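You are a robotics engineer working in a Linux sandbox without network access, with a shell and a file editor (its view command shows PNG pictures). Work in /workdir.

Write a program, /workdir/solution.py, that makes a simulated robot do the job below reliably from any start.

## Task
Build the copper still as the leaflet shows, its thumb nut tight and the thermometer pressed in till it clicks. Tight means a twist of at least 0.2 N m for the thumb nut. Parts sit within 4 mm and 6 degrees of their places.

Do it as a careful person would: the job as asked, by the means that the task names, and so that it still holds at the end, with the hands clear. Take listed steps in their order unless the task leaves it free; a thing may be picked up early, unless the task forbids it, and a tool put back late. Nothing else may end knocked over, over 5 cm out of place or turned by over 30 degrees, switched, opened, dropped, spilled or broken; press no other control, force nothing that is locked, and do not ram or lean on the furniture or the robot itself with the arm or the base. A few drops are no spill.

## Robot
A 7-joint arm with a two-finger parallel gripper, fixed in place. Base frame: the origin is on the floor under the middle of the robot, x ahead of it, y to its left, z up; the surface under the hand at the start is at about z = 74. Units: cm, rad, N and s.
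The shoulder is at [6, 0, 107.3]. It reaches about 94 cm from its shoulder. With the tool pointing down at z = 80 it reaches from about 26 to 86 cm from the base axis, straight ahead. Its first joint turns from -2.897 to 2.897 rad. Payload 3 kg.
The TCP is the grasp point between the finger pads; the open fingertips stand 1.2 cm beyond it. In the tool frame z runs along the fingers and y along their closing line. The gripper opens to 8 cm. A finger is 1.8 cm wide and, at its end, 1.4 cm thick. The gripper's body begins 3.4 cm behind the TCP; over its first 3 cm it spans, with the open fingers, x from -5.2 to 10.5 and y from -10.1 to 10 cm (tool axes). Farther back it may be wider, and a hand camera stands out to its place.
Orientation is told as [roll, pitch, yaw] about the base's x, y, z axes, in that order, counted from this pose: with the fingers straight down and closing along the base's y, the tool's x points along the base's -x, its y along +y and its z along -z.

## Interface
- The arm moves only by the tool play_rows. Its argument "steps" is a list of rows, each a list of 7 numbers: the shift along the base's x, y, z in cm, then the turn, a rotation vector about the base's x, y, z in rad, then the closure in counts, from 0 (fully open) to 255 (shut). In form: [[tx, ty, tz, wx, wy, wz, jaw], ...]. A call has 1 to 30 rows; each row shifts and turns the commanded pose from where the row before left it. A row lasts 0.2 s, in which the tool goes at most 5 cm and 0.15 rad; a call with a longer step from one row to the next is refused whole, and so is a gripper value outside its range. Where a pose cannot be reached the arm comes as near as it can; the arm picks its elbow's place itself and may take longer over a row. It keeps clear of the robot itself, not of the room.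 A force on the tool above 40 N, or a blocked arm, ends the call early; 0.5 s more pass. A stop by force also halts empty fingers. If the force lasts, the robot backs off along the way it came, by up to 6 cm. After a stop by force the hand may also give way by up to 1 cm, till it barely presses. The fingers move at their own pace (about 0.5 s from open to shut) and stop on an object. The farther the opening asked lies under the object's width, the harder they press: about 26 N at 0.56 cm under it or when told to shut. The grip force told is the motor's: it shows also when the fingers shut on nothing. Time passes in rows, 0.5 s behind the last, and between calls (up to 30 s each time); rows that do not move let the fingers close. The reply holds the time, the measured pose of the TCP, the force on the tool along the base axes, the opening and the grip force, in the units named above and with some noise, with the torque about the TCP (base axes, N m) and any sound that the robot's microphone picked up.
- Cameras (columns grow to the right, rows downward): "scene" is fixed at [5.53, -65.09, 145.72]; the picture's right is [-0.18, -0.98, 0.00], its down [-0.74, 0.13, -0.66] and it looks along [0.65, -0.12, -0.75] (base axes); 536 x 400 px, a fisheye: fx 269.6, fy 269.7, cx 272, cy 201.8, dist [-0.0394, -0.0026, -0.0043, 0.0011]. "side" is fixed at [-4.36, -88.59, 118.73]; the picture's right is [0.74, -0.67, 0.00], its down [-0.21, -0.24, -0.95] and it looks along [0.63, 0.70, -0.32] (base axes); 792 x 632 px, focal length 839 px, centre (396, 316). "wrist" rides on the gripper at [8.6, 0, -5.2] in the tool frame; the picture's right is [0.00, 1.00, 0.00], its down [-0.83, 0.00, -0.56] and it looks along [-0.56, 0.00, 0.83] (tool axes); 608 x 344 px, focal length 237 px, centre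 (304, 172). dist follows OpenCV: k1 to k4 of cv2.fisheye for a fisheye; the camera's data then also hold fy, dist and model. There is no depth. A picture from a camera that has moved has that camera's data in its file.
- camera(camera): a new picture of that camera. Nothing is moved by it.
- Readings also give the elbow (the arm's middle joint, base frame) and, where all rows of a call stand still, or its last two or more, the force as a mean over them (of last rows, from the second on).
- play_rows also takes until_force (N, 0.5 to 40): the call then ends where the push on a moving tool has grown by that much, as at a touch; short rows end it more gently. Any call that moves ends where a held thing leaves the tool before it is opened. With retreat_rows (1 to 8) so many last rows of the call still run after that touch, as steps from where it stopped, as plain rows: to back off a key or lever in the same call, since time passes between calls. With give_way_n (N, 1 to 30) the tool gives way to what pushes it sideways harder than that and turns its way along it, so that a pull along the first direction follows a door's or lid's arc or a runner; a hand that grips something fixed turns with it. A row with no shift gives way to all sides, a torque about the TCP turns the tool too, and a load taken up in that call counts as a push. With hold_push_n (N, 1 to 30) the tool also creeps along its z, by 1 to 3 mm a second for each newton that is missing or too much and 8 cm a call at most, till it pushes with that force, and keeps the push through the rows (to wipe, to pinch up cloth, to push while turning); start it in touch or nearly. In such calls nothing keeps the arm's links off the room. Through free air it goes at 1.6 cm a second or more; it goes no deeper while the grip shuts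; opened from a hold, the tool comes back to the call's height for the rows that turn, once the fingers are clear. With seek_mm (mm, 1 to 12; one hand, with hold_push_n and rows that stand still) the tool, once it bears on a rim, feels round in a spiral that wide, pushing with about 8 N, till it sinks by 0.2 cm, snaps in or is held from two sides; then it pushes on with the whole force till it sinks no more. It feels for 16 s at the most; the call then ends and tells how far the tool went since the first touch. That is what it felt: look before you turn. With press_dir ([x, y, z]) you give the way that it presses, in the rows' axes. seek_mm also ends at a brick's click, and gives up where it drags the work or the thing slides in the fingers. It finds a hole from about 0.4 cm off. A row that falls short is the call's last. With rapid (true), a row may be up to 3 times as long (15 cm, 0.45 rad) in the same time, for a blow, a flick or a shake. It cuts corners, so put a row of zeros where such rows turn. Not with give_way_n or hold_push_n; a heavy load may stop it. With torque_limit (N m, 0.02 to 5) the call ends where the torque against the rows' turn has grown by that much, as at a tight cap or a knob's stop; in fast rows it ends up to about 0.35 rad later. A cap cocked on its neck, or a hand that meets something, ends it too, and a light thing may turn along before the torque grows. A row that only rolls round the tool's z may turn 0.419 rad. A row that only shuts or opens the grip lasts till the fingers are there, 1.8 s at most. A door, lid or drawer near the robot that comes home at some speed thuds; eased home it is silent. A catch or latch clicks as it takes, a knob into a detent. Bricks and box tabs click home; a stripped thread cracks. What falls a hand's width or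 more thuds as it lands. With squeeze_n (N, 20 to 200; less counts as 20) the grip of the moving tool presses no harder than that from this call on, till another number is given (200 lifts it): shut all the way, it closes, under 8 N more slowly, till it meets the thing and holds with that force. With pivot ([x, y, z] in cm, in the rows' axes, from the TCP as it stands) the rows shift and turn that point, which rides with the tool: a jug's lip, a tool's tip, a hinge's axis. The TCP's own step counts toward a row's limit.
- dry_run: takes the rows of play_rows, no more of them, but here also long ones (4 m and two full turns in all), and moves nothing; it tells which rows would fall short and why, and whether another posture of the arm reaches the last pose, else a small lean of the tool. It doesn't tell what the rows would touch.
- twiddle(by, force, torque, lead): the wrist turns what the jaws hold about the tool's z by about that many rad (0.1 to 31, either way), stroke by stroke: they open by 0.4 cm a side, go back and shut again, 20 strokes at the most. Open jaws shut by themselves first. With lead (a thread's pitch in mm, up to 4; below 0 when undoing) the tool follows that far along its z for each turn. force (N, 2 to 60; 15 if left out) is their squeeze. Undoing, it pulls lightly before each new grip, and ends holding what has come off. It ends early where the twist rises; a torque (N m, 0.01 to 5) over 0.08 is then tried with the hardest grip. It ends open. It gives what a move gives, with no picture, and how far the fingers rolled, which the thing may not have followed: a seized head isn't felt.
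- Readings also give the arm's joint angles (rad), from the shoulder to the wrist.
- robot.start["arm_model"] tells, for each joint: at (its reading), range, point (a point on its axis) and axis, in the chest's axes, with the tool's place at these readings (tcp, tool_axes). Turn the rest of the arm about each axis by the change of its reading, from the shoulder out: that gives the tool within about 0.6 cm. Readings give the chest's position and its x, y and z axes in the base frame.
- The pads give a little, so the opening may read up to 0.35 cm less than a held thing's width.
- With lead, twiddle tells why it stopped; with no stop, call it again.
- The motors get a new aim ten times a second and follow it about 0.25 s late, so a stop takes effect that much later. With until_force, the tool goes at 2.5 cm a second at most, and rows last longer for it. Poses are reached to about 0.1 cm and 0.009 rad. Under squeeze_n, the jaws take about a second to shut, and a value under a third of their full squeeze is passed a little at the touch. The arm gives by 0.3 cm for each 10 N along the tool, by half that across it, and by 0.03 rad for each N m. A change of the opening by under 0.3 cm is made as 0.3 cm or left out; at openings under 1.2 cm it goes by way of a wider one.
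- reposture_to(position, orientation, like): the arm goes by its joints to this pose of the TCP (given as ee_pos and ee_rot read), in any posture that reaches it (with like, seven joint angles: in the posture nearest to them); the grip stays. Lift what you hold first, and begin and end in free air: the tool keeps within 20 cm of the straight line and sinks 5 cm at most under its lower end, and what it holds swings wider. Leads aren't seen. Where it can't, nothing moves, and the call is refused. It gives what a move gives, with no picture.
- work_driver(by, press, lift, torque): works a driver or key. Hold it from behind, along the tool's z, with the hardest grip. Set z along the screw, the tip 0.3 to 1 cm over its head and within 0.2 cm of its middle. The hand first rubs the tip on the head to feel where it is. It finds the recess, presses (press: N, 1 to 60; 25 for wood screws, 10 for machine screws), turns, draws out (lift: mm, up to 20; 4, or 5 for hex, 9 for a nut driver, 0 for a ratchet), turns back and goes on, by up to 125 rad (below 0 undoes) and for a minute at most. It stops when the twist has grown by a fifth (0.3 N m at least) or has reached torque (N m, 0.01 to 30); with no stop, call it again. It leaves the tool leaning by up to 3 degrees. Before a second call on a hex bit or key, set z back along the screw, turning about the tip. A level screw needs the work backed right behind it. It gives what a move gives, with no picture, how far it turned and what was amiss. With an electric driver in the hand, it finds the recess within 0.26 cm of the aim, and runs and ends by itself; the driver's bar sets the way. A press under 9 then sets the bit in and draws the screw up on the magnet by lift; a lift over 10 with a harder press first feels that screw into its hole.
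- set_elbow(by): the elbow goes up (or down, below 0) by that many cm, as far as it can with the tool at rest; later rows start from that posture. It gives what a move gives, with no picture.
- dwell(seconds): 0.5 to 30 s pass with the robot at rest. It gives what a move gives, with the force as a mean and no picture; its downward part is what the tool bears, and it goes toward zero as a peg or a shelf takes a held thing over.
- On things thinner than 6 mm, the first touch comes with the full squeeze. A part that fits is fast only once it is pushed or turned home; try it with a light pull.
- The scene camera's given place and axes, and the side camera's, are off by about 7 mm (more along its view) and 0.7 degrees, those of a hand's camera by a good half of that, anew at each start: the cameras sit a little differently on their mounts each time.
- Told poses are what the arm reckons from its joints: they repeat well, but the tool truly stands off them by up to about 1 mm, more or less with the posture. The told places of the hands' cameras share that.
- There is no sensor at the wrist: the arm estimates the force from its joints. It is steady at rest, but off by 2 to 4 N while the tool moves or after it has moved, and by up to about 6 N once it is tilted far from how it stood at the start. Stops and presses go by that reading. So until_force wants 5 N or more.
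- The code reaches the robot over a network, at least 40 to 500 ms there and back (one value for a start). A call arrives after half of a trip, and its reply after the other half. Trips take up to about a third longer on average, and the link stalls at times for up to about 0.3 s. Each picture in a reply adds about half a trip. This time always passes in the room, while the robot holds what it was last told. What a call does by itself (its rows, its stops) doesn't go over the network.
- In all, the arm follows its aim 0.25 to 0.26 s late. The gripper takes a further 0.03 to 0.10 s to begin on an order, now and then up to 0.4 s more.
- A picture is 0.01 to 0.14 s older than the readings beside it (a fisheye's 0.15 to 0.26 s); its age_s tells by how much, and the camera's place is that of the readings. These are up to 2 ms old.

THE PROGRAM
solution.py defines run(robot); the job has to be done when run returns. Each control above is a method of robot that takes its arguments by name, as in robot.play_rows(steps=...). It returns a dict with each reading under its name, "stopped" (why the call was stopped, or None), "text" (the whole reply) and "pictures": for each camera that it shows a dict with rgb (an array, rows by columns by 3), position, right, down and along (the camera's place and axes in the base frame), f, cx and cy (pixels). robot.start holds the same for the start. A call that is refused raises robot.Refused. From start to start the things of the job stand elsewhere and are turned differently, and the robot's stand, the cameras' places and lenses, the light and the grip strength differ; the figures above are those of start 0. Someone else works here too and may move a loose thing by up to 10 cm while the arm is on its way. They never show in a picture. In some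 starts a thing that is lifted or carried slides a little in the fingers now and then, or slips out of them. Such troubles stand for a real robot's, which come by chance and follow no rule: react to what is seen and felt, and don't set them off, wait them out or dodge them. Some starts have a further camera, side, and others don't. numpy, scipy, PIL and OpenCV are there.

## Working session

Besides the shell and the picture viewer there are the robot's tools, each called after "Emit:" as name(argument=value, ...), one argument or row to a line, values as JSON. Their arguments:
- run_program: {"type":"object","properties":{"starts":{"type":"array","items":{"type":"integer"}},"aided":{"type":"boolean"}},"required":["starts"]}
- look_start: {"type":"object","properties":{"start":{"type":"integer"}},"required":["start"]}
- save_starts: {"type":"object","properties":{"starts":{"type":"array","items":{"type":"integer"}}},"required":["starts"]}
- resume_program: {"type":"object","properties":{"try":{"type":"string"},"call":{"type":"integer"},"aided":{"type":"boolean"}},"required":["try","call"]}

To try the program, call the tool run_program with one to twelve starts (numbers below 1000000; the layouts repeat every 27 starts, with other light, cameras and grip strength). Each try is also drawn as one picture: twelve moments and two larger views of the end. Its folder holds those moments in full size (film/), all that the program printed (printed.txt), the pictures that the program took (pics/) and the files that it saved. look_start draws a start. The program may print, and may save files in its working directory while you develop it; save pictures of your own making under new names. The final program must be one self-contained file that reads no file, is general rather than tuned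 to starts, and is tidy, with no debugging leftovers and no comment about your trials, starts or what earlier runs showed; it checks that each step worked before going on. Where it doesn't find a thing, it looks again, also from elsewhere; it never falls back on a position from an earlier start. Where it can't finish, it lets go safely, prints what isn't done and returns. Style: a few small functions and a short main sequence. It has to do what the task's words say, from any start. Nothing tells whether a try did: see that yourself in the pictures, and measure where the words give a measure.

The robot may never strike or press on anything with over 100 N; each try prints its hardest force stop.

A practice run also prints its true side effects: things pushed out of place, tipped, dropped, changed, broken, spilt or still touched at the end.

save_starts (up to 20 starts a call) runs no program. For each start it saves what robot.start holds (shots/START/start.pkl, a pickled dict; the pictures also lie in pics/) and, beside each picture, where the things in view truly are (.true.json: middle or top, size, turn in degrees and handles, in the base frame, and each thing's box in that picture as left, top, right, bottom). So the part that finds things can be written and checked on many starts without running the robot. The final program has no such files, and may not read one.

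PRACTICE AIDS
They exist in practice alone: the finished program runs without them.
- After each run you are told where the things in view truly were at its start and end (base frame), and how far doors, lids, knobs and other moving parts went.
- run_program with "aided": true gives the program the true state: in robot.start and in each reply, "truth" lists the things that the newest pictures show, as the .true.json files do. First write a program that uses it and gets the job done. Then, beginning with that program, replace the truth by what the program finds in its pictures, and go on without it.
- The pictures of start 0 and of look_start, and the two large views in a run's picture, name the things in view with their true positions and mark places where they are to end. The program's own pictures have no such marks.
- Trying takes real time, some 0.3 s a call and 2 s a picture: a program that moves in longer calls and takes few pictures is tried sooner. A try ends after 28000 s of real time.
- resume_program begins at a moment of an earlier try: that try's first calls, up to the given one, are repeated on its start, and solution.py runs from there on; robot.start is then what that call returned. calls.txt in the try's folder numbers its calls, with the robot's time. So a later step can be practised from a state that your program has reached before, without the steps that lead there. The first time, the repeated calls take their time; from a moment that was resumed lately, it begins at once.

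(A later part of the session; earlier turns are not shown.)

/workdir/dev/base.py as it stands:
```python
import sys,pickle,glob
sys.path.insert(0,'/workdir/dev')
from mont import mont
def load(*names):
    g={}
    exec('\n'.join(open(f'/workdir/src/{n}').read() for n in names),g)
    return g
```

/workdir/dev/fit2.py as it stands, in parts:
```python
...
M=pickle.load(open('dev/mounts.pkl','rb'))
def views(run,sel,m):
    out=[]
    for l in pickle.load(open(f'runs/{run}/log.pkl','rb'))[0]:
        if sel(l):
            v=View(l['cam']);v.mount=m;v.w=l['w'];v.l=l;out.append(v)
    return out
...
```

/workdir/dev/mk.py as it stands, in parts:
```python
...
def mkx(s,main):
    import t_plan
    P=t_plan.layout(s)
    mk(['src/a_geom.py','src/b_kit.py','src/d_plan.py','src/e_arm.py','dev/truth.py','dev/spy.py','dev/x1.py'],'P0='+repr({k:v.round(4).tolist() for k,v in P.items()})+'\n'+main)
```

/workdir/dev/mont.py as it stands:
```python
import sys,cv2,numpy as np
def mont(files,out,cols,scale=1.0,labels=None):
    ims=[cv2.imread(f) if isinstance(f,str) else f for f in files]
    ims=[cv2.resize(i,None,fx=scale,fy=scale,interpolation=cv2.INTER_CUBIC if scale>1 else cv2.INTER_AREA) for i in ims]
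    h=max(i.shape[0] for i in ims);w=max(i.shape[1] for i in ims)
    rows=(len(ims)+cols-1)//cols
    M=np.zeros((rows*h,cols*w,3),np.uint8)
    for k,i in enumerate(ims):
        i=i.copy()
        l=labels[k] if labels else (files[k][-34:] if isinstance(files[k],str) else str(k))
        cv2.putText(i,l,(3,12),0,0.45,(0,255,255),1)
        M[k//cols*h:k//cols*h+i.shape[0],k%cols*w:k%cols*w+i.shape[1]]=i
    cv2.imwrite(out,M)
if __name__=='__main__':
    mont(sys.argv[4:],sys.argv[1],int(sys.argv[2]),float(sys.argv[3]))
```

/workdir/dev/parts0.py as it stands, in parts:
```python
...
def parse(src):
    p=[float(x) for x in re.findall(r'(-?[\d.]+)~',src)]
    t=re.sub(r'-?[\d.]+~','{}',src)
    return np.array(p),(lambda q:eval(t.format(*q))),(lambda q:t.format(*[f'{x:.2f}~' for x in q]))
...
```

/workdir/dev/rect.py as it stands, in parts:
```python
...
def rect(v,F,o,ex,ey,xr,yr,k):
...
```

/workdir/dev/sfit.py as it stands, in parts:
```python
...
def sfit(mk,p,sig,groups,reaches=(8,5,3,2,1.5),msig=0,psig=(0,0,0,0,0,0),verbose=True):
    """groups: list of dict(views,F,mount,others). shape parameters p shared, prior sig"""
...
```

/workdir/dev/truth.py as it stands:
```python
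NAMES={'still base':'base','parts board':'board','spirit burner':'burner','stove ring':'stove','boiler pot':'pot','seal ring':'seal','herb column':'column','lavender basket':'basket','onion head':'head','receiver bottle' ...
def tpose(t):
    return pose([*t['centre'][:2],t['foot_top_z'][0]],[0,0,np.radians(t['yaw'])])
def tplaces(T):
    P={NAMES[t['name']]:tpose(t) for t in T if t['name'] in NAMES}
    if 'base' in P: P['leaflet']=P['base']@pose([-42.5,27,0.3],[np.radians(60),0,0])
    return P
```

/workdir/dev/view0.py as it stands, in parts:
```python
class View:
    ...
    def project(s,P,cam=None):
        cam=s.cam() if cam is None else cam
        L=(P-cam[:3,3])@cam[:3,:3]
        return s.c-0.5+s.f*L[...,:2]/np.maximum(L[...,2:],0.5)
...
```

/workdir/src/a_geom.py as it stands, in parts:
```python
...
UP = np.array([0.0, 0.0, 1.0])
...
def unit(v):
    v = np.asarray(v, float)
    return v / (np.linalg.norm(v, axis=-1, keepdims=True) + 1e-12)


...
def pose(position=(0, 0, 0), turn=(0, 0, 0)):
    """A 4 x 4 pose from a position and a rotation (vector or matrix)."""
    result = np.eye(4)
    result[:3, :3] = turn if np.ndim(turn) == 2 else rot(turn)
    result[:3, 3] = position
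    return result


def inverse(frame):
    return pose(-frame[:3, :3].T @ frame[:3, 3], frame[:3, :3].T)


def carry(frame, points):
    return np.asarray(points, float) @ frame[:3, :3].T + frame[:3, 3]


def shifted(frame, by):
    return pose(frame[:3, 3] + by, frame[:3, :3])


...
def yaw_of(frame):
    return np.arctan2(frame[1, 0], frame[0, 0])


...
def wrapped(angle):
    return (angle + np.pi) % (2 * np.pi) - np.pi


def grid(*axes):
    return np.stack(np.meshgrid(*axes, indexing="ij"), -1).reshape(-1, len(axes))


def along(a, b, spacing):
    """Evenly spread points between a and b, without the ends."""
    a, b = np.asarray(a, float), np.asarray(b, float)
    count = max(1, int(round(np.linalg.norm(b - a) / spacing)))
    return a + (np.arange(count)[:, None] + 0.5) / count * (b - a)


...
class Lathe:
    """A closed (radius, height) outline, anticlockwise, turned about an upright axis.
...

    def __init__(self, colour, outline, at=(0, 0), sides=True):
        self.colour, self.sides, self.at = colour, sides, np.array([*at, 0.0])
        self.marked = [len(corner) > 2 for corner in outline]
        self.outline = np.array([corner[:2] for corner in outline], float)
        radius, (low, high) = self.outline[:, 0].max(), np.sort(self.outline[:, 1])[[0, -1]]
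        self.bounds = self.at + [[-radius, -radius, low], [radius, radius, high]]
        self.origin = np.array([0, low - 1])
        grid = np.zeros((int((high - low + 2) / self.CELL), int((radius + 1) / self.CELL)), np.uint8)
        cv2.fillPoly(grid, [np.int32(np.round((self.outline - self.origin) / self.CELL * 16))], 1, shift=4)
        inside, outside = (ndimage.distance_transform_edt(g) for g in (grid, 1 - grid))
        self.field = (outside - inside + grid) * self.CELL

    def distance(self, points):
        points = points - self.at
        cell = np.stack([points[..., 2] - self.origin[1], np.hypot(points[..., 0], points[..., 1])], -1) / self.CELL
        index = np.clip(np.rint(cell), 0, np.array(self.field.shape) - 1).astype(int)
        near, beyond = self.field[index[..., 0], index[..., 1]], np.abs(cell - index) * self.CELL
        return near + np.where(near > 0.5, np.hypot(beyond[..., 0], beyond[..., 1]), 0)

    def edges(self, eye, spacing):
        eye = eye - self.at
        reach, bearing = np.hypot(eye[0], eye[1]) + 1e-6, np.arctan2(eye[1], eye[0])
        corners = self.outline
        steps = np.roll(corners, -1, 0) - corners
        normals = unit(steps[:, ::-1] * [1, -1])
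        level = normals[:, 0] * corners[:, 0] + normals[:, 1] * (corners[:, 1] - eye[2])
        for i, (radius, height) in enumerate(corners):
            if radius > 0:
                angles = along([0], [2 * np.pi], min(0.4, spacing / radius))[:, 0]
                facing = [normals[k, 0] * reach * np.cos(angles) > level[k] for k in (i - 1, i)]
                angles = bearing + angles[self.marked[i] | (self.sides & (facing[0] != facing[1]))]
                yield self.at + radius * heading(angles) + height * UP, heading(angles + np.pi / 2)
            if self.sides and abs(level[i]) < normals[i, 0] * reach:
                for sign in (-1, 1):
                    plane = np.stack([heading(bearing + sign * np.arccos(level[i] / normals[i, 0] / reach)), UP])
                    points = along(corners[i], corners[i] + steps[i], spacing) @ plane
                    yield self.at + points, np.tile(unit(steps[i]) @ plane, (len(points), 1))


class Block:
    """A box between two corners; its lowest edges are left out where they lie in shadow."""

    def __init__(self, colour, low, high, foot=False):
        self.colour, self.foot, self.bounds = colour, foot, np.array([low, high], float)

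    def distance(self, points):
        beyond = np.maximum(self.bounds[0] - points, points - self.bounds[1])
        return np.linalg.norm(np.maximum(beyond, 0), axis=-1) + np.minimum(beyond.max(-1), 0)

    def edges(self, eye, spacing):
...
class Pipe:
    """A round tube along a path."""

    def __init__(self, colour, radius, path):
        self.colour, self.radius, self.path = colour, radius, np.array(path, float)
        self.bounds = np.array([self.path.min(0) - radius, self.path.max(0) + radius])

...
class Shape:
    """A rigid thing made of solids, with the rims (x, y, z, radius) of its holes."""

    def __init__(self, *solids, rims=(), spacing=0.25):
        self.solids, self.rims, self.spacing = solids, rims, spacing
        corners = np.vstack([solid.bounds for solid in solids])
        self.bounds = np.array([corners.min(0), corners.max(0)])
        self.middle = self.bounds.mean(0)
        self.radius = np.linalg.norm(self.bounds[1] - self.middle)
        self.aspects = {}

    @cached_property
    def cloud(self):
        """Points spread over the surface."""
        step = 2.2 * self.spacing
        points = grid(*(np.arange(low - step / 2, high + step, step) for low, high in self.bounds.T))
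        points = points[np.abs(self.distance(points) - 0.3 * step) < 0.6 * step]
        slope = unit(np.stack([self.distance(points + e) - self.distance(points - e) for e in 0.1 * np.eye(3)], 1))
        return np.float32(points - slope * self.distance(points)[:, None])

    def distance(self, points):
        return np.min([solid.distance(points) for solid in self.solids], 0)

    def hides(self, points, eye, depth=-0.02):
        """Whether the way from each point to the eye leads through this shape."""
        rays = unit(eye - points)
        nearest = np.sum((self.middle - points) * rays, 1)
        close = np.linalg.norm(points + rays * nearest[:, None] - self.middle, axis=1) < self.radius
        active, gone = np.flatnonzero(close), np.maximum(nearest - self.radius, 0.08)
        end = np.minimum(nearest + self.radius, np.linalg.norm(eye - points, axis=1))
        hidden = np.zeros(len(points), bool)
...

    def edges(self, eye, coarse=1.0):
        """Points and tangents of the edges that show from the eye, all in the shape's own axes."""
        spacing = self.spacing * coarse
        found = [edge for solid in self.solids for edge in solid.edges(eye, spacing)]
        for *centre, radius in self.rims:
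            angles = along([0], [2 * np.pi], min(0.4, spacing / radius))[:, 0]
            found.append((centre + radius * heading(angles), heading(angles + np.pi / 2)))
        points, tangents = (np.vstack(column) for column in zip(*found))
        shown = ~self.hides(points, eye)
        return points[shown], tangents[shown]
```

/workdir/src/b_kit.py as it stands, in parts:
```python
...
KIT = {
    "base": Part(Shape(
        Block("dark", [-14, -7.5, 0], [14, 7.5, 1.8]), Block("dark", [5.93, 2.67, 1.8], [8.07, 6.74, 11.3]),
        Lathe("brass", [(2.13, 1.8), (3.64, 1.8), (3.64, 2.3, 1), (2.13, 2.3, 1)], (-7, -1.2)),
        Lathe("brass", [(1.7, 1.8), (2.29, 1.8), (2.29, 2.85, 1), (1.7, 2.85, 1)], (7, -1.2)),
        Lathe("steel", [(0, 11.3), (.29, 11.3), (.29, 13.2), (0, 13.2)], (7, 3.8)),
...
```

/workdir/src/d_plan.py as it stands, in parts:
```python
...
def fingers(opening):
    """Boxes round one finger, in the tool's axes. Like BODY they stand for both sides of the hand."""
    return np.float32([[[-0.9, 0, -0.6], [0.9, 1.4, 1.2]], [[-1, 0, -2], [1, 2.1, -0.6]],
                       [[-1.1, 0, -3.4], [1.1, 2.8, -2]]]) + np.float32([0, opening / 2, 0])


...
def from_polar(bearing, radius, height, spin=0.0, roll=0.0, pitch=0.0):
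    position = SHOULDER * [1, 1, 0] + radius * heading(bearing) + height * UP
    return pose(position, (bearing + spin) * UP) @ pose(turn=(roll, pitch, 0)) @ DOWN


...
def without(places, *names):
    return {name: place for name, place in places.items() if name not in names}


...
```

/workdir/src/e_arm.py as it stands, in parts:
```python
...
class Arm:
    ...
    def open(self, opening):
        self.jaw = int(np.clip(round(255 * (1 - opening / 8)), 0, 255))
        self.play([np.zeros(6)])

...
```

```bash
cd /workdir && export OMP_NUM_THREADS=1 OPENBLAS_NUM_THREADS=1 && cat > dev/fit5.py <<'E'
from fit2 import *
from rect import rect
src="Shape(Block('white',[-21~,0.0,-.3],[21~,30.6,0],True),Block('dark',[10.5~,1.7~,0],[19.7~,6.7~,.02]),spacing=.3)"
p,mk,fmt=parse(src);G=[]
for r,s in (('014_start0',0),('014_start2',2)):
  L=pickle.load(open(f'runs/{r}/log.pkl','rb'))[0]
  t=[l['truth']['still leaflet'] for l in L if 'still leaflet' in l['truth']][0]
  F=pose([*t['centre'][:2],74],np.radians(t['yaw'])*UP)@pose([0,-9.65,0.15],(np.radians(60),0,0))
  G.append(dict(views=views(r,lambda l:l['tag'][0] in('survey','first','cal'),M[s]),F=F,mount=M[s]))
p=sfit(mk,p,0.5,G,(6,5,4,3,3,2,2),0,(.5,.3,0.1,0.0,0.02,0.01),False);print(fmt(p),[g['d'] for g in G])
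mont([rect(g['views'][i],g['F'],[0,0,0],[1,0,0],[0,1,0],(-24,24),(-3,12),18) for g in G for i in (1,6)],'dev/v/m.png',2)
E
python dev/fit5.py
cat > dev/cols.py <<'E'
from fit2 import *
import collections
g=load('a_geom.py','b_kit.py','../dev/truth.py');tplaces=g['tplaces']
D=collections.defaultdict(list)
for f in sorted(glob.glob('runs/014_start*/log.pkl')):
    L=pickle.load(open(f,'rb'))[0];S=[l for l in L if l['tag'][0]=='survey']
    T={};[T.update(l['truth']) for l in L if l['tag'][0] in('first','survey','cal')]
    P=tplaces(T.values());P.pop('leaflet')
    ws=np.array([np.percentile(l['cam']['rgb'].reshape(-1,3),70,axis=0) for l in L if l['tag'][0] in('first','survey')])
    white=np.median(ws,0);print(f,white,ws[0],ws[:,1].min(),ws[:,1].max())
    for l in S:
        v=View(l['cam']);e=v.told[:3,3]
        for n,F in P.items():
            sh=KIT[n].shape;c=sh.cloud.astype(float)[::3];el=carry(inverse(F),e)
            nr=unit(np.stack([sh.distance(c+d)-sh.distance(c-d) for d in .1*np.eye(3)],1))
            ok=(np.sum(nr*unit(el-c),1)>0.6);c=c[ok];c=c[~sh.hides(c,el)]
            px=v.project(carry(F,c));ok=(px>5).all(1)&(px<[600,225]).all(1);c=c[ok];px=px[ok].round().astype(int)
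            if len(c)<3: continue
            col=np.array([s.colour for s in sh.solids])[np.argmin([s.distance(c) for s in sh.solids],0)]
            x=np.log((v.im[px[:,1],px[:,0]]+8)/(white+8))
            for k in set(col): D[k,n].append(np.c_[x[:,0]-x[:,1],x[:,1]-x[:,2],x.max(1)][col==k])
for k in sorted(D):
    x=np.vstack(D[k]);print(str(k[0]),k[1],len(x),*[np.percentile(x[:,i],[10,25,50,75,90]).round(2) for i in range(3)])
E
python dev/cols.py
```

```text
Shape(Block('white',[-21.06~,0.0,-.3],[21.04~,30.6,0],True),Block('dark',[10.59~,2.05~,0],[19.66~,6.94~,.02]),spacing=.3) [array([ 0.077, -0.016,  0.346,  0.   , -0.004, -0.01 ]), array([ 0.094,  0.072,  0.308,  0.   , -0.001, -0.006])]
runs/014_start0/log.pkl [175.  183.5 193. ] [184. 194. 204.] 172.0 194.0
runs/014_start12/log.pkl [172.5 171.  173.5] [169. 168. 168.] 168.0 179.0
runs/014_start14/log.pkl [190.5 188.5 190.5] [187. 185. 187.] 176.0 202.0
runs/014_start16/log.pkl [173. 165. 159.] [166. 159. 154.] 159.0 172.0
runs/014_start19/log.pkl [165. 163. 171.] [163. 162. 171.] 153.0 168.0
runs/014_start2/log.pkl [189.5 196.5 212. ] [184. 190. 205.] 183.0 212.0
runs/014_start21/log.pkl [160. 156. 157.] [185. 181. 182.] 154.0 181.0
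runs/014_start24/log.pkl [191.5 197.5 198.5] [190. 196. 196.] 180.0 207.0
runs/014_start4/log.pkl [192.  187.5 188. ] [181. 177. 176.] 175.0 200.0
runs/014_start7/log.pkl [192.5 191.  187.5] [185. 183. 178.] 173.0 216.0
runs/014_start8/log.pkl [178. 171. 170.] [196. 190. 190.] 146.0 194.0
runs/014_start9/log.pkl [194. 187. 188.] [200. 194. 196.] 173.0 209.0
amber bottle 440 [0.08 0.21 0.34 0.46 0.58] [0.04 0.14 0.21 0.31 0.38] [-1.19 -1.01 -0.83 -0.56 -0.27]
brass base 4410 [-0.01  0.06  0.16  0.2   0.24] [-0.    0.3   0.61  0.77  0.83] [-1.09 -0.82 -0.12  0.14  0.27]
brass burner 659 [0.03 0.11 0.2  0.24 0.26] [0.08 0.39 0.67 0.82 0.88] [-0.53 -0.42 -0.25 -0.01  0.23]
brass coil 355 [0.01 0.1  0.25 0.38 0.53] [0.02 0.18 0.46 0.67 0.84] [-0.98 -0.62 -0.41 -0.13  0.04]
brass neck 160 [-0.    0.03  0.18  0.28  0.45] [-0.    0.04  0.3   0.6   0.76] [-0.64 -0.51 -0.41 -0.25 -0.1 ]
brass nut 303 [0.   0.09 0.2  0.24 0.26] [0.01 0.18 0.67 0.79 0.86] [-0.59 -0.48 -0.25 -0.02  0.14]
copper coil 645 [0.17 0.3  0.47 0.58 0.7 ] [0.14 0.31 0.43 0.57 0.74] [-1.07 -0.78 -0.5  -0.32 -0.1 ]
copper column 823 [0.11 0.41 0.56 0.9  1.06] [0.05 0.27 0.43 0.52 0.63] [-1.2  -0.92 -0.4  -0.2   0.01]
copper head 961 [0.32 0.49 0.56 0.58 0.6 ] [0.18 0.38 0.45 0.47 0.5 ] [-0.57 -0.48 -0.38 -0.27 -0.12]
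copper jacket 1091 [0.25 0.52 0.57 0.69 0.92] [0.07 0.23 0.42 0.47 0.53] [-1.9  -0.91 -0.4  -0.26 -0.11]
copper neck 757 [0.03 0.18 0.39 0.54 0.6 ] [0.01 0.11 0.28 0.42 0.51] [-0.58 -0.46 -0.34 -0.16 -0.  ]
copper pot 2566 [0.38 0.51 0.57 0.59 0.72] [0.21 0.37 0.43 0.47 0.5 ] [-0.85 -0.54 -0.37 -0.21 -0.01]
dark base 37824 [-0.05 -0.04 -0.03 -0.02 -0.  ] [-0.09 -0.08 -0.07 -0.05 -0.04] [-1.04 -0.89 -0.8  -0.73 -0.66]
dark stove 2417 [-0.02 -0.01 -0.    0.01  0.02] [-0.07 -0.05 -0.03 -0.01  0.  ] [-1.89 -1.58 -1.18 -0.65 -0.17]
purple basket 479 [-0.01  0.01  0.1   0.13  0.15] [-0.48 -0.43 -0.36 -0.08 -0.01] [-0.93 -0.79 -0.65 -0.4  -0.14]
steel base 29 [-0.01 -0.01  0.    0.02  0.09] [-0.04 -0.03 -0.02 -0.    0.05] [-0.93 -0.73 -0.48 -0.31  0.  ]
steel basket 488 [-0.02 -0.01 -0.    0.02  0.11] [-0.37 -0.1  -0.02 -0.01  0.  ] [-0.79 -0.49 -0.3  -0.13  0.07]
steel bracket 1435 [-0.01 -0.    0.    0.03  0.19] [-0.03 -0.02 -0.01  0.02  0.24] [-0.89 -0.36 -0.09  0.07  0.18]
white seal 530 [-0.    0.    0.01  0.01  0.02] [-0.    0.01  0.02  0.03  0.03] [-0.64 -0.26  0.06  0.14  0.16]
white thermometer 463 [0.   0.01 0.02 0.08 0.2 ] [0.   0.01 0.02 0.08 0.28] [-0.7  -0.43  0.11  0.18  0.23]
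wood board 6233 [0.   0.11 0.2  0.23 0.25] [-0.01  0.11  0.29  0.34  0.38] [-0.92 -0.6  -0.32 -0.16 -0.  ]
```

View /workdir/dev/v/m.png

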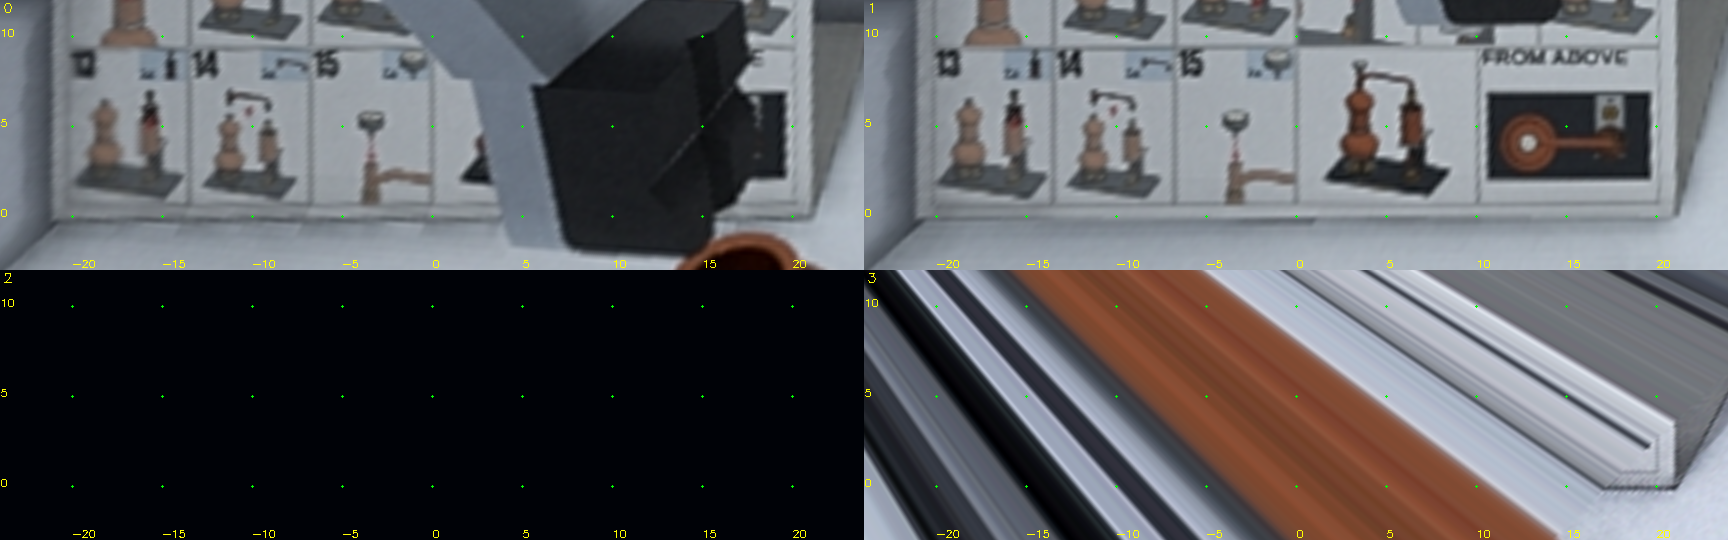

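```bash
cd /workdir && python - <<'E'
import re
s=open('src/a_geom.py').read()
s=s.replace('''    def __init__(self, colour, outline, at=(0, 0), sides=True):
        self.colour, self.sides, self.at = colour, sides, np.array([*at, 0.0])
''','''    def __init__(self, outline, at=(0, 0)):
        self.at = np.array([*at, 0.0])
''').replace("self.marked[i] | (self.sides & (facing[0] != facing[1]))","self.marked[i] | (facing[0] != facing[1])").replace("if self.sides and abs(level[i])","if abs(level[i])")
s=s.replace('''    def __init__(self, colour, low, high, foot=False):
        self.colour, self.foot, self.bounds = colour, foot, np.array([low, high], float)''','''    def __init__(self, low, high, foot=False):
        self.foot, self.bounds = foot, np.array([low, high], float)''')
s=s.replace('''    def __init__(self, colour, radius, path):
        self.colour, self.radius, self.path = colour, radius, np.array(path, float)''','''    def __init__(self, radius, path):
        self.radius, self.path = radius, np.array(path, float)''')
s=s.replace('''        grid = np.zeros((int((high - low + 2) / self.CELL), int((radius + 1) / self.CELL)), np.uint8)
        cv2.fillPoly(grid, [np.int32(np.round((self.outline - self.origin) / self.CELL * 16))], 1, shift=4)
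        inside, outside = (ndimage.distance_transform_edt(g) for g in (grid, 1 - grid))
        self.field = (outside - inside + grid) * self.CELL''','''        filled = np.zeros((int((high - low + 2) / self.CELL), int((radius + 1) / self.CELL)), np.uint8)
        cv2.fillPoly(filled, [np.int32(np.round((self.outline - self.origin) / self.CELL * 16))], 1, shift=4)
        inside, outside = (ndimage.distance_transform_edt(cells) for cells in (filled, 1 - filled))
        self.field = (outside - inside + filled) * self.CELL''')
s=s.replace('''    """A rigid thing made of solids, with the rims (x, y, z, radius) of its holes."""''','''    """A rigid thing made of solids, the most telling one first, with the rims (x, y, z, radius) of its holes."""''')
s=s.replace('''    def distance(self, points):
        return np.min([solid.distance(points) for solid in self.solids], 0)
''','''    @cached_property
    def probes(self):
        """A dozen points far apart on the first solid, at which colours are sampled."""
        points = self.cloud[self.solids[0].distance(self.cloud) < 0.1]
        chosen = [points[0]]
        for _ in range(12):
            chosen.append(points[np.linalg.norm(points[:, None] - chosen, axis=-1).min(1).argmax()])
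        return np.array(chosen[1:])

    def distance(self, points):
        return np.min([solid.distance(points) for solid in self.solids], 0)
''')
s=s.replace('''    def edges(self, eye, coarse=1.0):
        """Points and tangents of the edges that show from the eye, all in the shape's own axes."""
        spacing = self.spacing * coarse
        found = [edge for solid in self.solids for edge in solid.edges(eye, spacing)]
        for *centre, radius in self.rims:
            angles = along([0], [2 * np.pi], min(0.4, spacing / radius))[:, 0]
''','''    def edges(self, eye):
        """Points and tangents of the edges that show from the eye, all in the shape's own axes."""
        found = [edge for solid in self.solids for edge in solid.edges(eye, self.spacing)]
        for *centre, radius in self.rims:
            angles = along([0], [2 * np.pi], min(0.4, self.spacing / radius))[:, 0]
''')
s+='''
    def aspect(self, way):
        """A thinned set of edges as seen from afar along a direction given in whole numbers."""
        if way not in self.aspects:
            points, tangents = self.edges(self.middle + 30 * unit(way))
            chosen = np.linspace(0, len(points) - 1, int(30 + 4 * self.radius)).astype(int)
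            self.aspects[way] = np.float32([points[chosen], points[chosen] + 0.1 * tangents[chosen]])
        return self.aspects[way]
'''
open('src/a_geom.py','w').write(s)
E
cat > src/b_kit.py <<'E'


# ------------------------------------------------------------------ the kit

TABLE = 74.0


@dataclass
class Part:
    """A part's shape (origin under its foot), its seat in the axes of what it sits on, and where it is held."""
    shape: Shape
    colours: str
    on: str = None
    seat: tuple = (0, 0, 0)
    depth: float = 0.0          # how far it goes down into or over its seat
    grip: tuple = (0, 0, 0)
    width: float = 0.0
    round: bool = True


def spigot(x):
    return Lathe([(0, 0), (.4, 0), (.6, .4), (.6, 1.1), (1.03, 1.1), (1.03, 1.65), (0, 1.65)], (x, 0))


KIT = {
    "base": Part(Shape(
        Block([-14, -7.5, 0], [14, 7.5, 1.8]), Block([5.93, 2.67, 1.8], [8.07, 6.74, 11.3]),
        Lathe([(2.13, 1.8), (3.64, 1.8), (3.64, 2.3, 1), (2.13, 2.3, 1)], (-7, -1.2)),
        Lathe([(1.7, 1.8), (2.29, 1.8), (2.29, 2.85, 1), (1.7, 2.85, 1)], (7, -1.2)),
        Lathe([(0, 11.3), (.29, 11.3), (.29, 13.2), (0, 13.2)], (7, 3.8)),
        Lathe([(0, 11.3), (.23, 11.3), (.23, 12.4), (0, 12.4)], (7, 6)), spacing=0.3), "dark", round=False),
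    "board": Part(Shape(
        Block([-10.5, -7.5, 0], [10.5, 7.5, .8]), Block([-10, -6.75, .8], [0, -.75, 3.4]),
        Block([-9.4, 2.8, .8], [9.4, 6.35, 2.75]), Block([3.4, -6.85, .8], [9.6, -6.1, 2]),
        Block([3.4, 1.2, .8], [9.6, 1.9, 2]),
        rims=[(-7.2, -3.75, 3.4, 1.68), (-7, 4.55, 2.75, .6), (7, 4.55, 2.75, .6)], spacing=0.3), "wood", round=False),
    "leaflet": Part(Shape(
        Block([10.6, 2.4, 0], [19.7, 7.3, .02]), Block([-21, .35, -.3], [21, 30.8, 0]), spacing=0.6),
        "dark", round=False),
    "burner": Part(Shape(Lathe([
        (0, 0), (1.85, 0), (1.96, .15), (1.95, 2.26, 1), (.85, 2.65), (.85, 2.9), (.35, 3.1), (.3, 3.3), (0, 3.3)])),
        "brass", "base", (-7, -1.2, 1.8), 0.5, (0, 0, 2.05), 3.95),
    "stove": Part(Shape(
        Lathe([(3.38, 3.9), (4.24, 3.88), (4.15, 5), (3.4, 4.94)]),
        Lathe([(3.9, 0), (4.18, 0), (4.24, 1.22), (3.77, 1.21)])),
        "dark", "base", (-7, -1.2, 1.8), 3.5, (0, 3.8, 4.6), 0.85),
    "pot": Part(Shape(Lathe([
        (0, 0), (3.23, 0), (4.39, 1), (4.83, 2), (4.94, 3), (4.72, 4), (3.93, 5), (3.06, 5.8), (2.38, 6.2),
        (2.44, 7.1), (2.81, 7.24), (2.88, 7.5, 1), (2.07, 7.5, 1), (2.05, 1), (0, 1)])),
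        "copper", "stove", (0, 0, 4.4), 0.6, (0, 0, 7.5), 5.7),
    "seal": Part(Shape(Lathe([(1.84, 0), (2, 0), (2, .9), (2.83, .9), (2.83, 1.4, 1), (1.79, 1.38, 1)])),
        "pale", "pot", (0, 0, 6.7), 0.8, (0, 2.3, 1.75), 1.05),
    "column": Part(Shape(Lathe([
        (1.4, 0), (1.65, 0), (1.65, 1), (2.56, 1.2), (2.61, 5.5), (2.77, 5.53), (2.78, 5.96), (2.37, 6, 1),
        (2.3, 1.4), (1.4, 1.2)])),
        "copper", "seal", (0, 0, .2), 1.2, (0, 0, 5.6), 5.55),
    "basket": Part(Shape(
        Lathe([(0, 2.6), (2.07, 2.6), (2.07, 2.95, 1), (0, 2.9)]),
        Lathe([(0, 0), (2.18, 0), (2.2, 2.8), (.3, 2.8), (.3, 4.85), (.68, 4.85), (.68, 6.2), (0, 6.2)])),
        "purple pale", "column", (0, 0, 1.6), 4.4, (0, 0, 6.0), 1.35),
    "head": Part(Shape(Lathe([
        (0, 0), (2.08, 0), (2.22, .9), (2.77, 1.2), (3.5, 2.1), (3.66, 2.9), (3.37, 3.8), (2.42, 4.8), (1.25, 5.6),
        (1.08, 6), (1.09, 7.8, 1), (.73, 7.8, 1), (.65, 6), (0, 6)])),
        "copper", "column", (0, 0, 4.8), 3.0, (0, 0, 7.2), 2.15),
    "bottle": Part(Shape(Lathe([
        (0, 0), (1.33, 0), (1.54, .2), (1.59, 5.19), (1.28, 5.87), (.98, 6.28), (.86, 7.9), (0, 7.9)])),
        "amber", "base", (7, -1.2, 1.8), 1.1, (0, 0, 7.5), 1.8),
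    "bracket": Part(Shape(Block([-2.4, -5.4, 0], [2.4, 5.4, .8], True),
                          rims=[(0, -2.75, .8, 1.65), (0, 2.25, .8, .32), (0, 4.45, .8, .32)]),
        "pale", "base", (7, 1.55, 11.3), 1.8, (0, 0, .7), 4.8, False),
    "nut": Part(Shape(Lathe([(.3, 0), (.8, 0), (.8, .4), (1.33, .4), (1.33, 1.6, 1), (.3, 1.6, 1)])),
        "brass", "base", (7, 3.8, 12.1), 1.1, (0, 0, 1.55), 2.65),
    "jacket": Part(Shape(Lathe([
        (0, 0), (.35, 0), (.35, 1.4), (1.6, 1.4), (1.6, 2.4), (2.76, 2.29), (2.79, 11.3), (2.92, 11.4),
        (2.92, 11.77), (2.57, 11.8, 1), (2.5, 2.8), (0, 2.8)])),
        "copper", "bracket", (0, -2.75, -1.4), 2.2, (0, 0, 11.4), 5.85),
    "coil": Part(Shape(
        Lathe([(0, 0), (2.25, 0), (2.4, .35), (2.18, .5), (2.18, 7.3), (0, 7.3)]),
        Lathe([(2.14, 7.9), (2.41, 7.9), (2.41, 8.4), (2.14, 8.4)]),
        Lathe([(0, 11.15), (1.07, 11.15), (1.1, 13.1), (.85, 13.1), (.65, 12.98, 1), (.6, 11.5), (0, 11.5)])),
        "copper brass", "jacket", (0, 0, 2.7), 9.1, (0, 0, 12.3), 2.15),
    "neck": Part(Shape(
        Pipe(.55, [(-7, 0, 2.9), (-4, 0, 4.4), (4.4, 0, 4.4), (6.2, 0, 4.1), (6.9, 0, 3.3), (7, 0, 1.6)]),
        Lathe([(0, 1.65), (.78, 1.65), (.78, 5.4, 1), (.33, 5.4, 1), (.3, 4), (0, 4)], (-7, 0)),
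        spigot(-7), spigot(7)),
        "copper brass", "head", (7, 0, 6.5), 1.3, (0, 0, 4.4), 1.1, False),
    "thermometer": Part(Shape(Lathe([(0, 0), (.25, 0), (.25, 1.8), (1.58, 1.8), (1.57, 3, 1), (0, 3)])),
        "pale", "neck", (-7, 0, 4.2), 1.2, (0, 0, 2.9), 3.15),
}
STEPS = [name for name, part in KIT.items() if part.on]
ON_BOARD = {"bracket": (6.5, -2.4, 2), "thermometer": (-1.6, -4.8, 2.2), "jacket": (-7.2, -3.75, 1),
            "neck": (0, 4.55, 1.65)}
E
cat > src/c_view.py <<'E'


# ------------------------------------------------------------------ pictures

COLOURS = {  # ranges of log(red / green), log(green / blue) and log(brightness), the table counting as white
    "copper": [(.33, 1.5), (.15, .9), (-2.5, 1)], "brass": [(.03, .32), (.45, 1.5), (-1.5, 1)],
    "wood": [(.1, .3), (.18, .45), (-1.6, .5)], "amber": [(.12, .7), (.05, .45), (-2, -.3)],
    "purple": [(0, .3), (-.8, -.15), (-2, 0)], "dark": [(-.1, .08), (-.15, .05), (-3, -.55)],
    "pale": [(-.06, .08), (-.08, .08), (-.8, 1)]}


@dataclass
class Optics:
    """What all pictures share: the table's colour, and how the camera truly sits against its told pose."""
    white: np.ndarray
    mount: np.ndarray


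class View:
    """A picture from the wrist camera."""

    def __init__(self, picture, tool, opening, optics):
        self.tool, self.opening, self.optics = tool, opening, optics
        self.image = cv2.GaussianBlur(np.float32(picture["rgb"]), (0, 0), 0.5)
        axes = Rotation.from_matrix(np.column_stack([picture[key] for key in ("right", "down", "along")]))
        self.told = pose(picture["position"], axes.as_matrix())
        self.focal, self.centre = picture["f"], np.float32([picture["cx"], picture["cy"]]) - 0.5

    @property
    def camera(self):
        return self.told @ pose(self.optics.mount[:3], self.optics.mount[3:])

    def pixels(self, local):
        return self.centre + self.focal * local[..., :2] / np.maximum(local[..., 2:], 0.5)

    def project(self, points):
        return self.pixels(carry(inverse(self.camera), points))

    @staticmethod
    def lookup(layer, pixels):
        x, y = (np.clip(pixels[..., k] + 0.5, 0, layer.shape[1 - k] - 1).astype(np.int32) for k in (0, 1))
        return layer[y, x]

    @cached_property
    def clear(self):
        """1 where neither the fingers nor the picture's border are in the way."""
        mask = np.pad(np.ones(np.array(self.image.shape[:2]) - 4, np.uint8), 2)
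        for box, side in product(fingers(self.opening), (1, -1)):
            outline = self.project(carry(self.tool, grid(*(box + [[-.1], [.1]]).T) * [1, side, 1]))
            cv2.fillConvexPoly(mask, cv2.convexHull(np.int32(outline)), 0)
        return cv2.erode(mask, np.ones((3, 3)))

    @cached_property
    def grain(self):
        """The edges as complex numbers: up to 1 in size, at twice the angle of the edge's normal."""
        level = np.log(self.image + 30)
        slopes = cv2.Sobel(level, -1, 1, 0, scale=1 / 8) + 1j * cv2.Sobel(level, -1, 0, 1, scale=1 / 8)
        tensor = ndimage.gaussian_filter((slopes ** 2).mean(-1), 1.0)
        return np.complex64(tensor / (np.abs(tensor) + 0.015 ** 2) * self.clear)

    def likeness(self, colours):
        """1 at and next to the pixels that have one of these colours; pale counts only near an edge."""
        red, green, blue = level = np.log((self.image + 8) / (self.optics.white + 8)).transpose(2, 0, 1)
        features, found = np.dstack([red - green, green - blue, level.max(0)]), 0
        for colour in colours.split():
            mask = cv2.inRange(features, *np.transpose(COLOURS[colour])) > 0
            if colour == "pale":
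                mask &= ndimage.maximum_filter(np.abs(self.grain), 9) > 0.7
            found = found | mask
        return ndimage.maximum_filter(np.uint8(found), 5) * self.clear

    def outline(self, name, place, others):
        """The part's edge points that show, with their pixels and their normals in the picture."""
        eye = self.camera[:3, 3]
        points, tangents = KIT[name].shape.edges(carry(inverse(place), eye))
        points, tangents = carry(place, points), tangents @ place[:3, :3].T
        pixels = self.project(points)
        steps = self.project(points + 0.01 * tangents) - pixels
        shown = (self.lookup(self.clear, pixels) > 0) & (np.abs(np.sum(unit(points - eye) * tangents, 1)) < 0.95)
        for other, frame in others.items():
            back = inverse(frame)
            shown[shown] = ~KIT[other].shape.hides(carry(back, points[shown]), carry(back, eye))
        return points[shown], pixels[shown], unit(steps[shown])[:, ::-1] * [1, -1]

    def match(self, pixels, normals, reach):
        """For each point the offset along its normal to the likeliest edge within reach, and that edge's contrast."""
        offsets = np.arange(-reach - 1, reach + 1.01, 0.25)
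        lines = pixels[:, None] + offsets[:, None] * normals[:, None]
        profiles = np.mean([cv2.remap(self.image, np.float32(lines + k * normals[:, None, ::-1] * [1, -1]), None,
                                      cv2.INTER_CUBIC, borderMode=cv2.BORDER_REPLICATE) for k in (-1, 0, 1)], 0)
        steps = np.linalg.norm(profiles[:, 4:] - profiles[:, :-4], axis=-1)
        before, here, after, offsets = steps[:, :-2], steps[:, 1:-1], steps[:, 2:], offsets[3:-3]
        contrast = (here > before) * (here >= after) * here / (profiles[:, 3:-3].mean(-1) + 30)
        best = np.arange(len(pixels)), np.argmax(np.minimum(contrast, 0.6) * np.exp(-1.4 * (offsets / reach) ** 2), 1)
        finer = 0.125 * (before - after)[best] / np.minimum((before - 2 * here + after)[best], -1e-6)
        return offsets[best[1]] + np.clip(finer, -0.25, 0.25), contrast[best]


# ------------------------------------------------------------------ finding things

def fit(name, place, views, others, slack, reaches=(0.5, 0.3, 0.2, 0.15), mount_slack=np.zeros(6)):
    """Draws a part's edges onto the pictures' edges. Slack is how far it may shift and turn (six numbers, in the
    part's axes, about its middle); with mount slack the camera's seat is fitted too. Reaches are in cm."""
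    shape, optics = KIT[name].shape, views[0].optics
    scale, state = np.r_[slack, mount_slack], np.r_[np.zeros(6), optics.mount]
    centre = shifted(place, place[:3, :3] @ shape.middle)
    for reach in reaches:
        normal, right = np.eye(12), -state / np.where(scale > 0, scale, np.inf)
        for view in views:
            points, pixels, normals = view.outline(name, place, others)
            if len(points) < 5:
                continue
            camera = view.camera
            local = carry(inverse(camera), points)
            span = max(1.5, reach * view.focal / local[:, 2].mean())
            offsets, contrast = view.match(pixels, normals, span)
            pull = np.c_[normals, -np.sum(normals * local[:, :2], 1) / local[:, 2]] * view.focal / local[:, 2:]
            own = pull @ camera[:3, :3].T @ place[:3, :3]
            lever = carry(inverse(place), points) - shape.middle
            rows = np.c_[own, np.cross(lever, own), -pull, -np.cross(local, pull)] * scale
            weights = np.minimum(contrast / 0.12, 1) ** 2 / (1 + (offsets / (0.35 * span)) ** 2) ** 2 / 4
            normal += rows.T @ (rows * weights[:, None])
            right += rows.T @ (weights * offsets)
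        state = state + scale * np.linalg.solve(normal, right)
        place, optics.mount = centre @ pose(state[:3], state[3:6]) @ pose(-shape.middle), state[6:]
    return place


def support(name, place, views, others):
    """The share of a part's edges that the pictures bear out, and the length of edge (cm) they could show."""
    shape, votes = KIT[name].shape, [np.zeros(0)]
    for view in views:
        points, pixels, normals = view.outline(name, place, others)
        if len(points):
            span = max(1.0, 0.1 * view.focal / np.linalg.norm(points.mean(0) - view.camera[:3, 3]))
            offsets, contrast = view.match(pixels, normals, 1.5 * span)
            aligned = (view.lookup(view.grain, pixels) * (normals @ [1, -1j]) ** 2).real
            votes.append((np.abs(offsets) < span) * np.clip(contrast / 0.04, 0, 1) * np.clip(2 * aligned, 0, 1))
    votes = np.concatenate(votes)
    return votes.sum() / (len(votes) + 5), len(votes) * shape.spacing


def edge_scores(shape, frames, views):
    """A quick measure, for many poses at once, of how well the edges agree."""
    total, count = np.zeros(len(frames)), np.zeros(len(frames))
    for view in views:
        local = np.float32(inverse(view.camera) @ frames)
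        middles = local[:, :3, :3] @ np.float32(shape.middle) + local[:, :3, 3]
        ahead = np.flatnonzero(np.all(np.abs(middles[:, :2]) < middles[:, 2:] * view.centre / view.focal
                                      + shape.radius, 1))
        ways = np.rint(-4 * unit((middles[ahead, None] @ local[ahead, :3, :3])[:, 0])).astype(int)
        keys = ways @ [81, 9, 1]
        for key, first in zip(*np.unique(keys, return_index=True)):
            group = ahead[keys == key]
            starts, ends = (view.pixels(points @ local[group, :3, :3].transpose(0, 2, 1) + local[group, None, :3, 3])
                            for points in shape.aspect(tuple(ways[first])))
            tangents = (ends - starts) @ np.complex64([1, -1j])
            total[group] -= (view.lookup(view.grain, starts) * tangents / (tangents.conj() + 1e-6)).real.mean(1)
            count[group] += view.lookup(view.clear, starts).mean(1)
    return total / (count + 0.3)


def best_fit(name, frames, views, others, slack, tries=4):
    """Fits the most promising of many poses; gives the best one's support and pose."""
    shape, best = KIT[name].shape, (0.0, None)
    scores = edge_scores(shape, frames, views)
    marks = frames[:, :3, :3] @ (shape.middle + np.array([[0, 0, 0], [0, 0, 2], [3, 0, 0]])).T + frames[:, :3, 3:]
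    marks = marks[..., :3 - KIT[name].round]
    while tries and len(frames) and scores.max() > 0.1:
        index = scores.argmax()
        scores[np.abs(marks - marks[index]).max((1, 2)) < 0.7] = 0
        if not overlaps(name, frames[index], others):
            tries -= 1
            place = fit(name, frames[index], views, others, slack)
            best = max(best, (support(name, place, views, others)[0], place), key=lambda entry: entry[0])
    return best


def overlaps(name, place, others):
    """Whether a part at this place would stand in another thing."""
    shape = KIT[name].shape
    for other, frame in others.items():
        solid, relative = KIT[other].shape, inverse(frame) @ place
        if solid.distance(carry(relative, shape.middle)) < shape.radius:
            if np.mean(solid.distance(carry(relative, shape.cloud[::2])) < -0.25) > 0.12:
                return True
    return False


def resting(name, tilts):
    """The ways a part may rest with these tilts about its x, each turned all round, its middle over the origin."""
    shape, frames = KIT[name].shape, []
    for tilt in tilts:
        lying = pose(turn=(tilt, 0, 0))
        lying[:3, 3] = -np.r_[carry(lying, shape.middle)[:2], carry(lying, shape.cloud)[:, 2].min()]
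        lever = shape.radius * (abs(np.sin(tilt)) if KIT[name].round else 1)
        yaws = np.linspace(0, 2 * np.pi, int(6.5 * lever) + 1, endpoint=False)
        frames += [pose(turn=yaw * UP) @ lying for yaw in yaws]
    return np.array(frames)


def ground(points, places):
    """The height of what lies under these points: the table, or the plate of the base or the board."""
    height = np.full(len(points), TABLE)
    for name in {"base", "board"} & set(places):
        low, high = KIT[name].shape.solids[0].bounds
        local = carry(inverse(places[name]), points)[:, :2]
        height[np.all((local > low[:2]) & (local < high[:2]), 1)] += high[2]
    return height


def candidates(name, tilts, views, others, centre, reach, cell=0.5):
    """The poses within reach of a centre at which the pictures show the part's colours."""
    part, frames = KIT[name], resting(name, tilts)
    probes = np.rint((part.shape.probes @ frames[:, :3, :3].transpose(0, 2, 1) + frames[:, None, :3, 3]) / cell)
    margin, steps = int(np.abs(probes[..., :2]).max()), int(reach / cell)
    axis = cell * np.arange(-steps - margin, steps + margin + 1)
    points = grid(centre[0] + axis, centre[1] + axis, [TABLE])
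    points[:, 2] = ground(points, others)
    maps, layers = [view.likeness(part.colours) for view in views], {}
    for level in np.unique(probes[..., 2]):
        pixels = [view.project(points + cell * level * UP) for view in views]
        alike = sum(view.lookup(layer, at) for view, layer, at in zip(views, maps, pixels))
        shown = sum(view.lookup(view.clear, at) for view, at in zip(views, pixels))
        layers[level] = np.float32((alike + 0.05) / (shown + 0.1)).reshape(len(axis), -1)
    spots, found = points.reshape(len(axis), -1, 3)[margin:-margin, margin:-margin], []
    for frame, offsets in zip(frames, probes.astype(int) + [margin, margin, 0]):
        share = np.mean([layers[z][x:x + len(spots), y:y + len(spots)] for x, y, z in offsets], 0)
        found.append(np.tile(frame, (np.sum(share > 0.68), 1, 1)))
        found[-1][:, :3, 3] += spots[share > 0.68]
    return np.concatenate(found)
E
cat > dev/data.py <<'E'
from base import *
import time
globals().update(load('a_geom.py','b_kit.py','c_view.py','d_plan.py','../dev/truth.py'))
np.set_printoptions(precision=2,suppress=True,linewidth=200)
def dataset(run):
    L=pickle.load(open(f'runs/{run}/log.pkl','rb'))[0]
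    O=Optics(np.median([np.percentile(l['cam']['rgb'].reshape(-1,3),70,axis=0) for l in L if l['tag'][0] in('first','survey')][:1],0),np.zeros(6))
    V=[]
    for l in L:
        v=View(l['cam'],l['tool'],l['w'],O);v.l=l;v.tag=l['tag'];V.append(v)
    T={};[T.update(l['truth']) for l in L if l['tag'][0] in('first','survey','cal')]
    P=tplaces(T.values());P.pop('leaflet',0)
    if 'still leaflet' in T:
        t=T['still leaflet'];P['leaflet']=pose([*t['centre'][:2],74],np.radians(t['yaw'])*UP)@pose([0,-9.65,0.15],(np.radians(60),0,0))
    return V,P,O
def draw(v,items,others={},size=450,Z=0,col=(0,255,0)):
    px=np.vstack([v.outline(n,F,without(others,n))[1] for n,F in items.items()])
    if len(px)==0: return np.zeros((10,10,3),np.uint8)
    c=(px.min(0)+px.max(0))/2
    Z=Z or size/((px.max(0)-px.min(0)).max()+24)
    M=np.array([[-Z,0,size/2+Z*c[0]],[0,-Z,size/2+Z*c[1]]])
    g=(255*(np.clip(v.image,0,255)/255.)**0.8).astype(np.uint8)
    im=cv2.warpAffine(np.ascontiguousarray(g[:,:,::-1]),M,(size,size),flags=cv2.INTER_CUBIC)
    for p in px@M[:,:2].T+M[:,2]: cv2.circle(im,(int(p[0]*16),int(p[1]*16)),16,col,-1,cv2.LINE_AA,4)
    return im
RUNS=[f'014_start{s}' for s in (0,2,4,7,8,9,12,14,16,19,21,24)]
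E
cat > dev/t_base.py <<'E'
from data import *
for run in RUNS:
    V,P,O=dataset(run);out=[]
    for v in [v for v in V if v.tag[0]=='first']:
        t=time.time()
        C=candidates('base',[0],[v],{},v.tool[:3,3],55)
        s,F=best_fit('base',C,[v],{},[1,1,.5,0,0,.05])
        out.append(f"{len(C)} {s:.2f} "+('' if F is None else f"{support('base',F,[v],{})[1]:.0f} {F[:3,3]-P['base'][:3,3]} {np.degrees(wrapped(yaw_of(F)-yaw_of(P['base']))):.1f}")+f' {time.time()-t:.1f}s')
    print(run,' | '.join(out))
E
export OMP_NUM_THREADS=1 OPENBLAS_NUM_THREADS=1; python dev/t_base.py
```

```text
014_start0 55368 0.84 203 [-0.22 -1.2   0.61] -0.1 1.3s | 22333 0.89 233 [-0.52 -0.58  0.57] -0.0 0.8s
014_start2 33258 0.84 238 [0.39 0.42 0.41] -0.5 0.5s | 20756 0.48 103 [-47.26 -19.33   0.03] 89.9 0.6s | 15690 0.45 99 [-40.08 -85.09   0.05] -90.6 0.4s | 18346 0.71 237 [-0.32  0.53  0.07] -0.4 0.4s
014_start4 18031 0.87 114 [-0.1  -0.06 -0.17] -0.4 0.4s | 14040 0.90 233 [-0.12 -0.05 -0.18] -0.2 0.4s
014_start7 233271 0.88 237 [ 0.56  0.21 -0.4 ] 0.1 1.9s | 284451 0.74 77 [-0.05 -0.22  0.07] 2.2 2.1s | 161059 0.43 79 [-33.73 -82.14   0.05] 173.5 1.3s | 32966 0.93 236 [ 0.37  0.34 -0.39] 0.1 0.5s
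014_start8 14476 0.85 234 [ 0.39  0.32 -0.35] 0.1 0.4s
014_start9 22279 0.90 232 [ 0.4  -0.21 -0.44] -0.2 0.4s
014_start12 25470 0.81 139 [ 0.18 -0.89 -0.24] 0.2 0.4s | 18230 0.89 235 [-0.35 -0.46  0.  ] 0.2 0.4s
014_start14 24646 0.81 238 [ 0.03  0.08 -0.33] 0.4 0.5s | 95038 0.52 91 [-40.99 -28.43   0.1 ] -179.8 0.9s | 203574 0.62 57 [-36.17 -88.29  -0.03] 179.8 1.6s | 14909 0.92 238 [ 0.25  0.21 -0.5 ] -0.1 0.5s
014_start16 53782 0.82 232 [0.43 0.78 0.53] -0.1 0.6s | 179574 0.43 95 [-40.77 -26.03  -0.11] 180.0 1.5s | 148419 0.39 165 [-33.09 -88.55   0.13] -179.2 1.3s | 15385 0.85 238 [0.03 0.39 0.17] -0.2 0.5s
014_start19 20361 0.91 237 [ 0.59 -0.19 -0.16] 0.1 0.5s
014_start21 22542 0.93 237 [ 0.97  0.1  -0.32] -0.2 0.4s
014_start24 50732 0.89 239 [-0.13 -0.52 -0.39] -0.0 0.6s | 212448 0.56 135 [-41.68 -32.98  -0.67] -179.9 1.6s | 169145 0.53 67 [-36.53 -87.23  -0.03] 179.4 1.2s | 24356 0.62 237 [ 0.28 -0.35 -0.36] 0.1 0.5s
```

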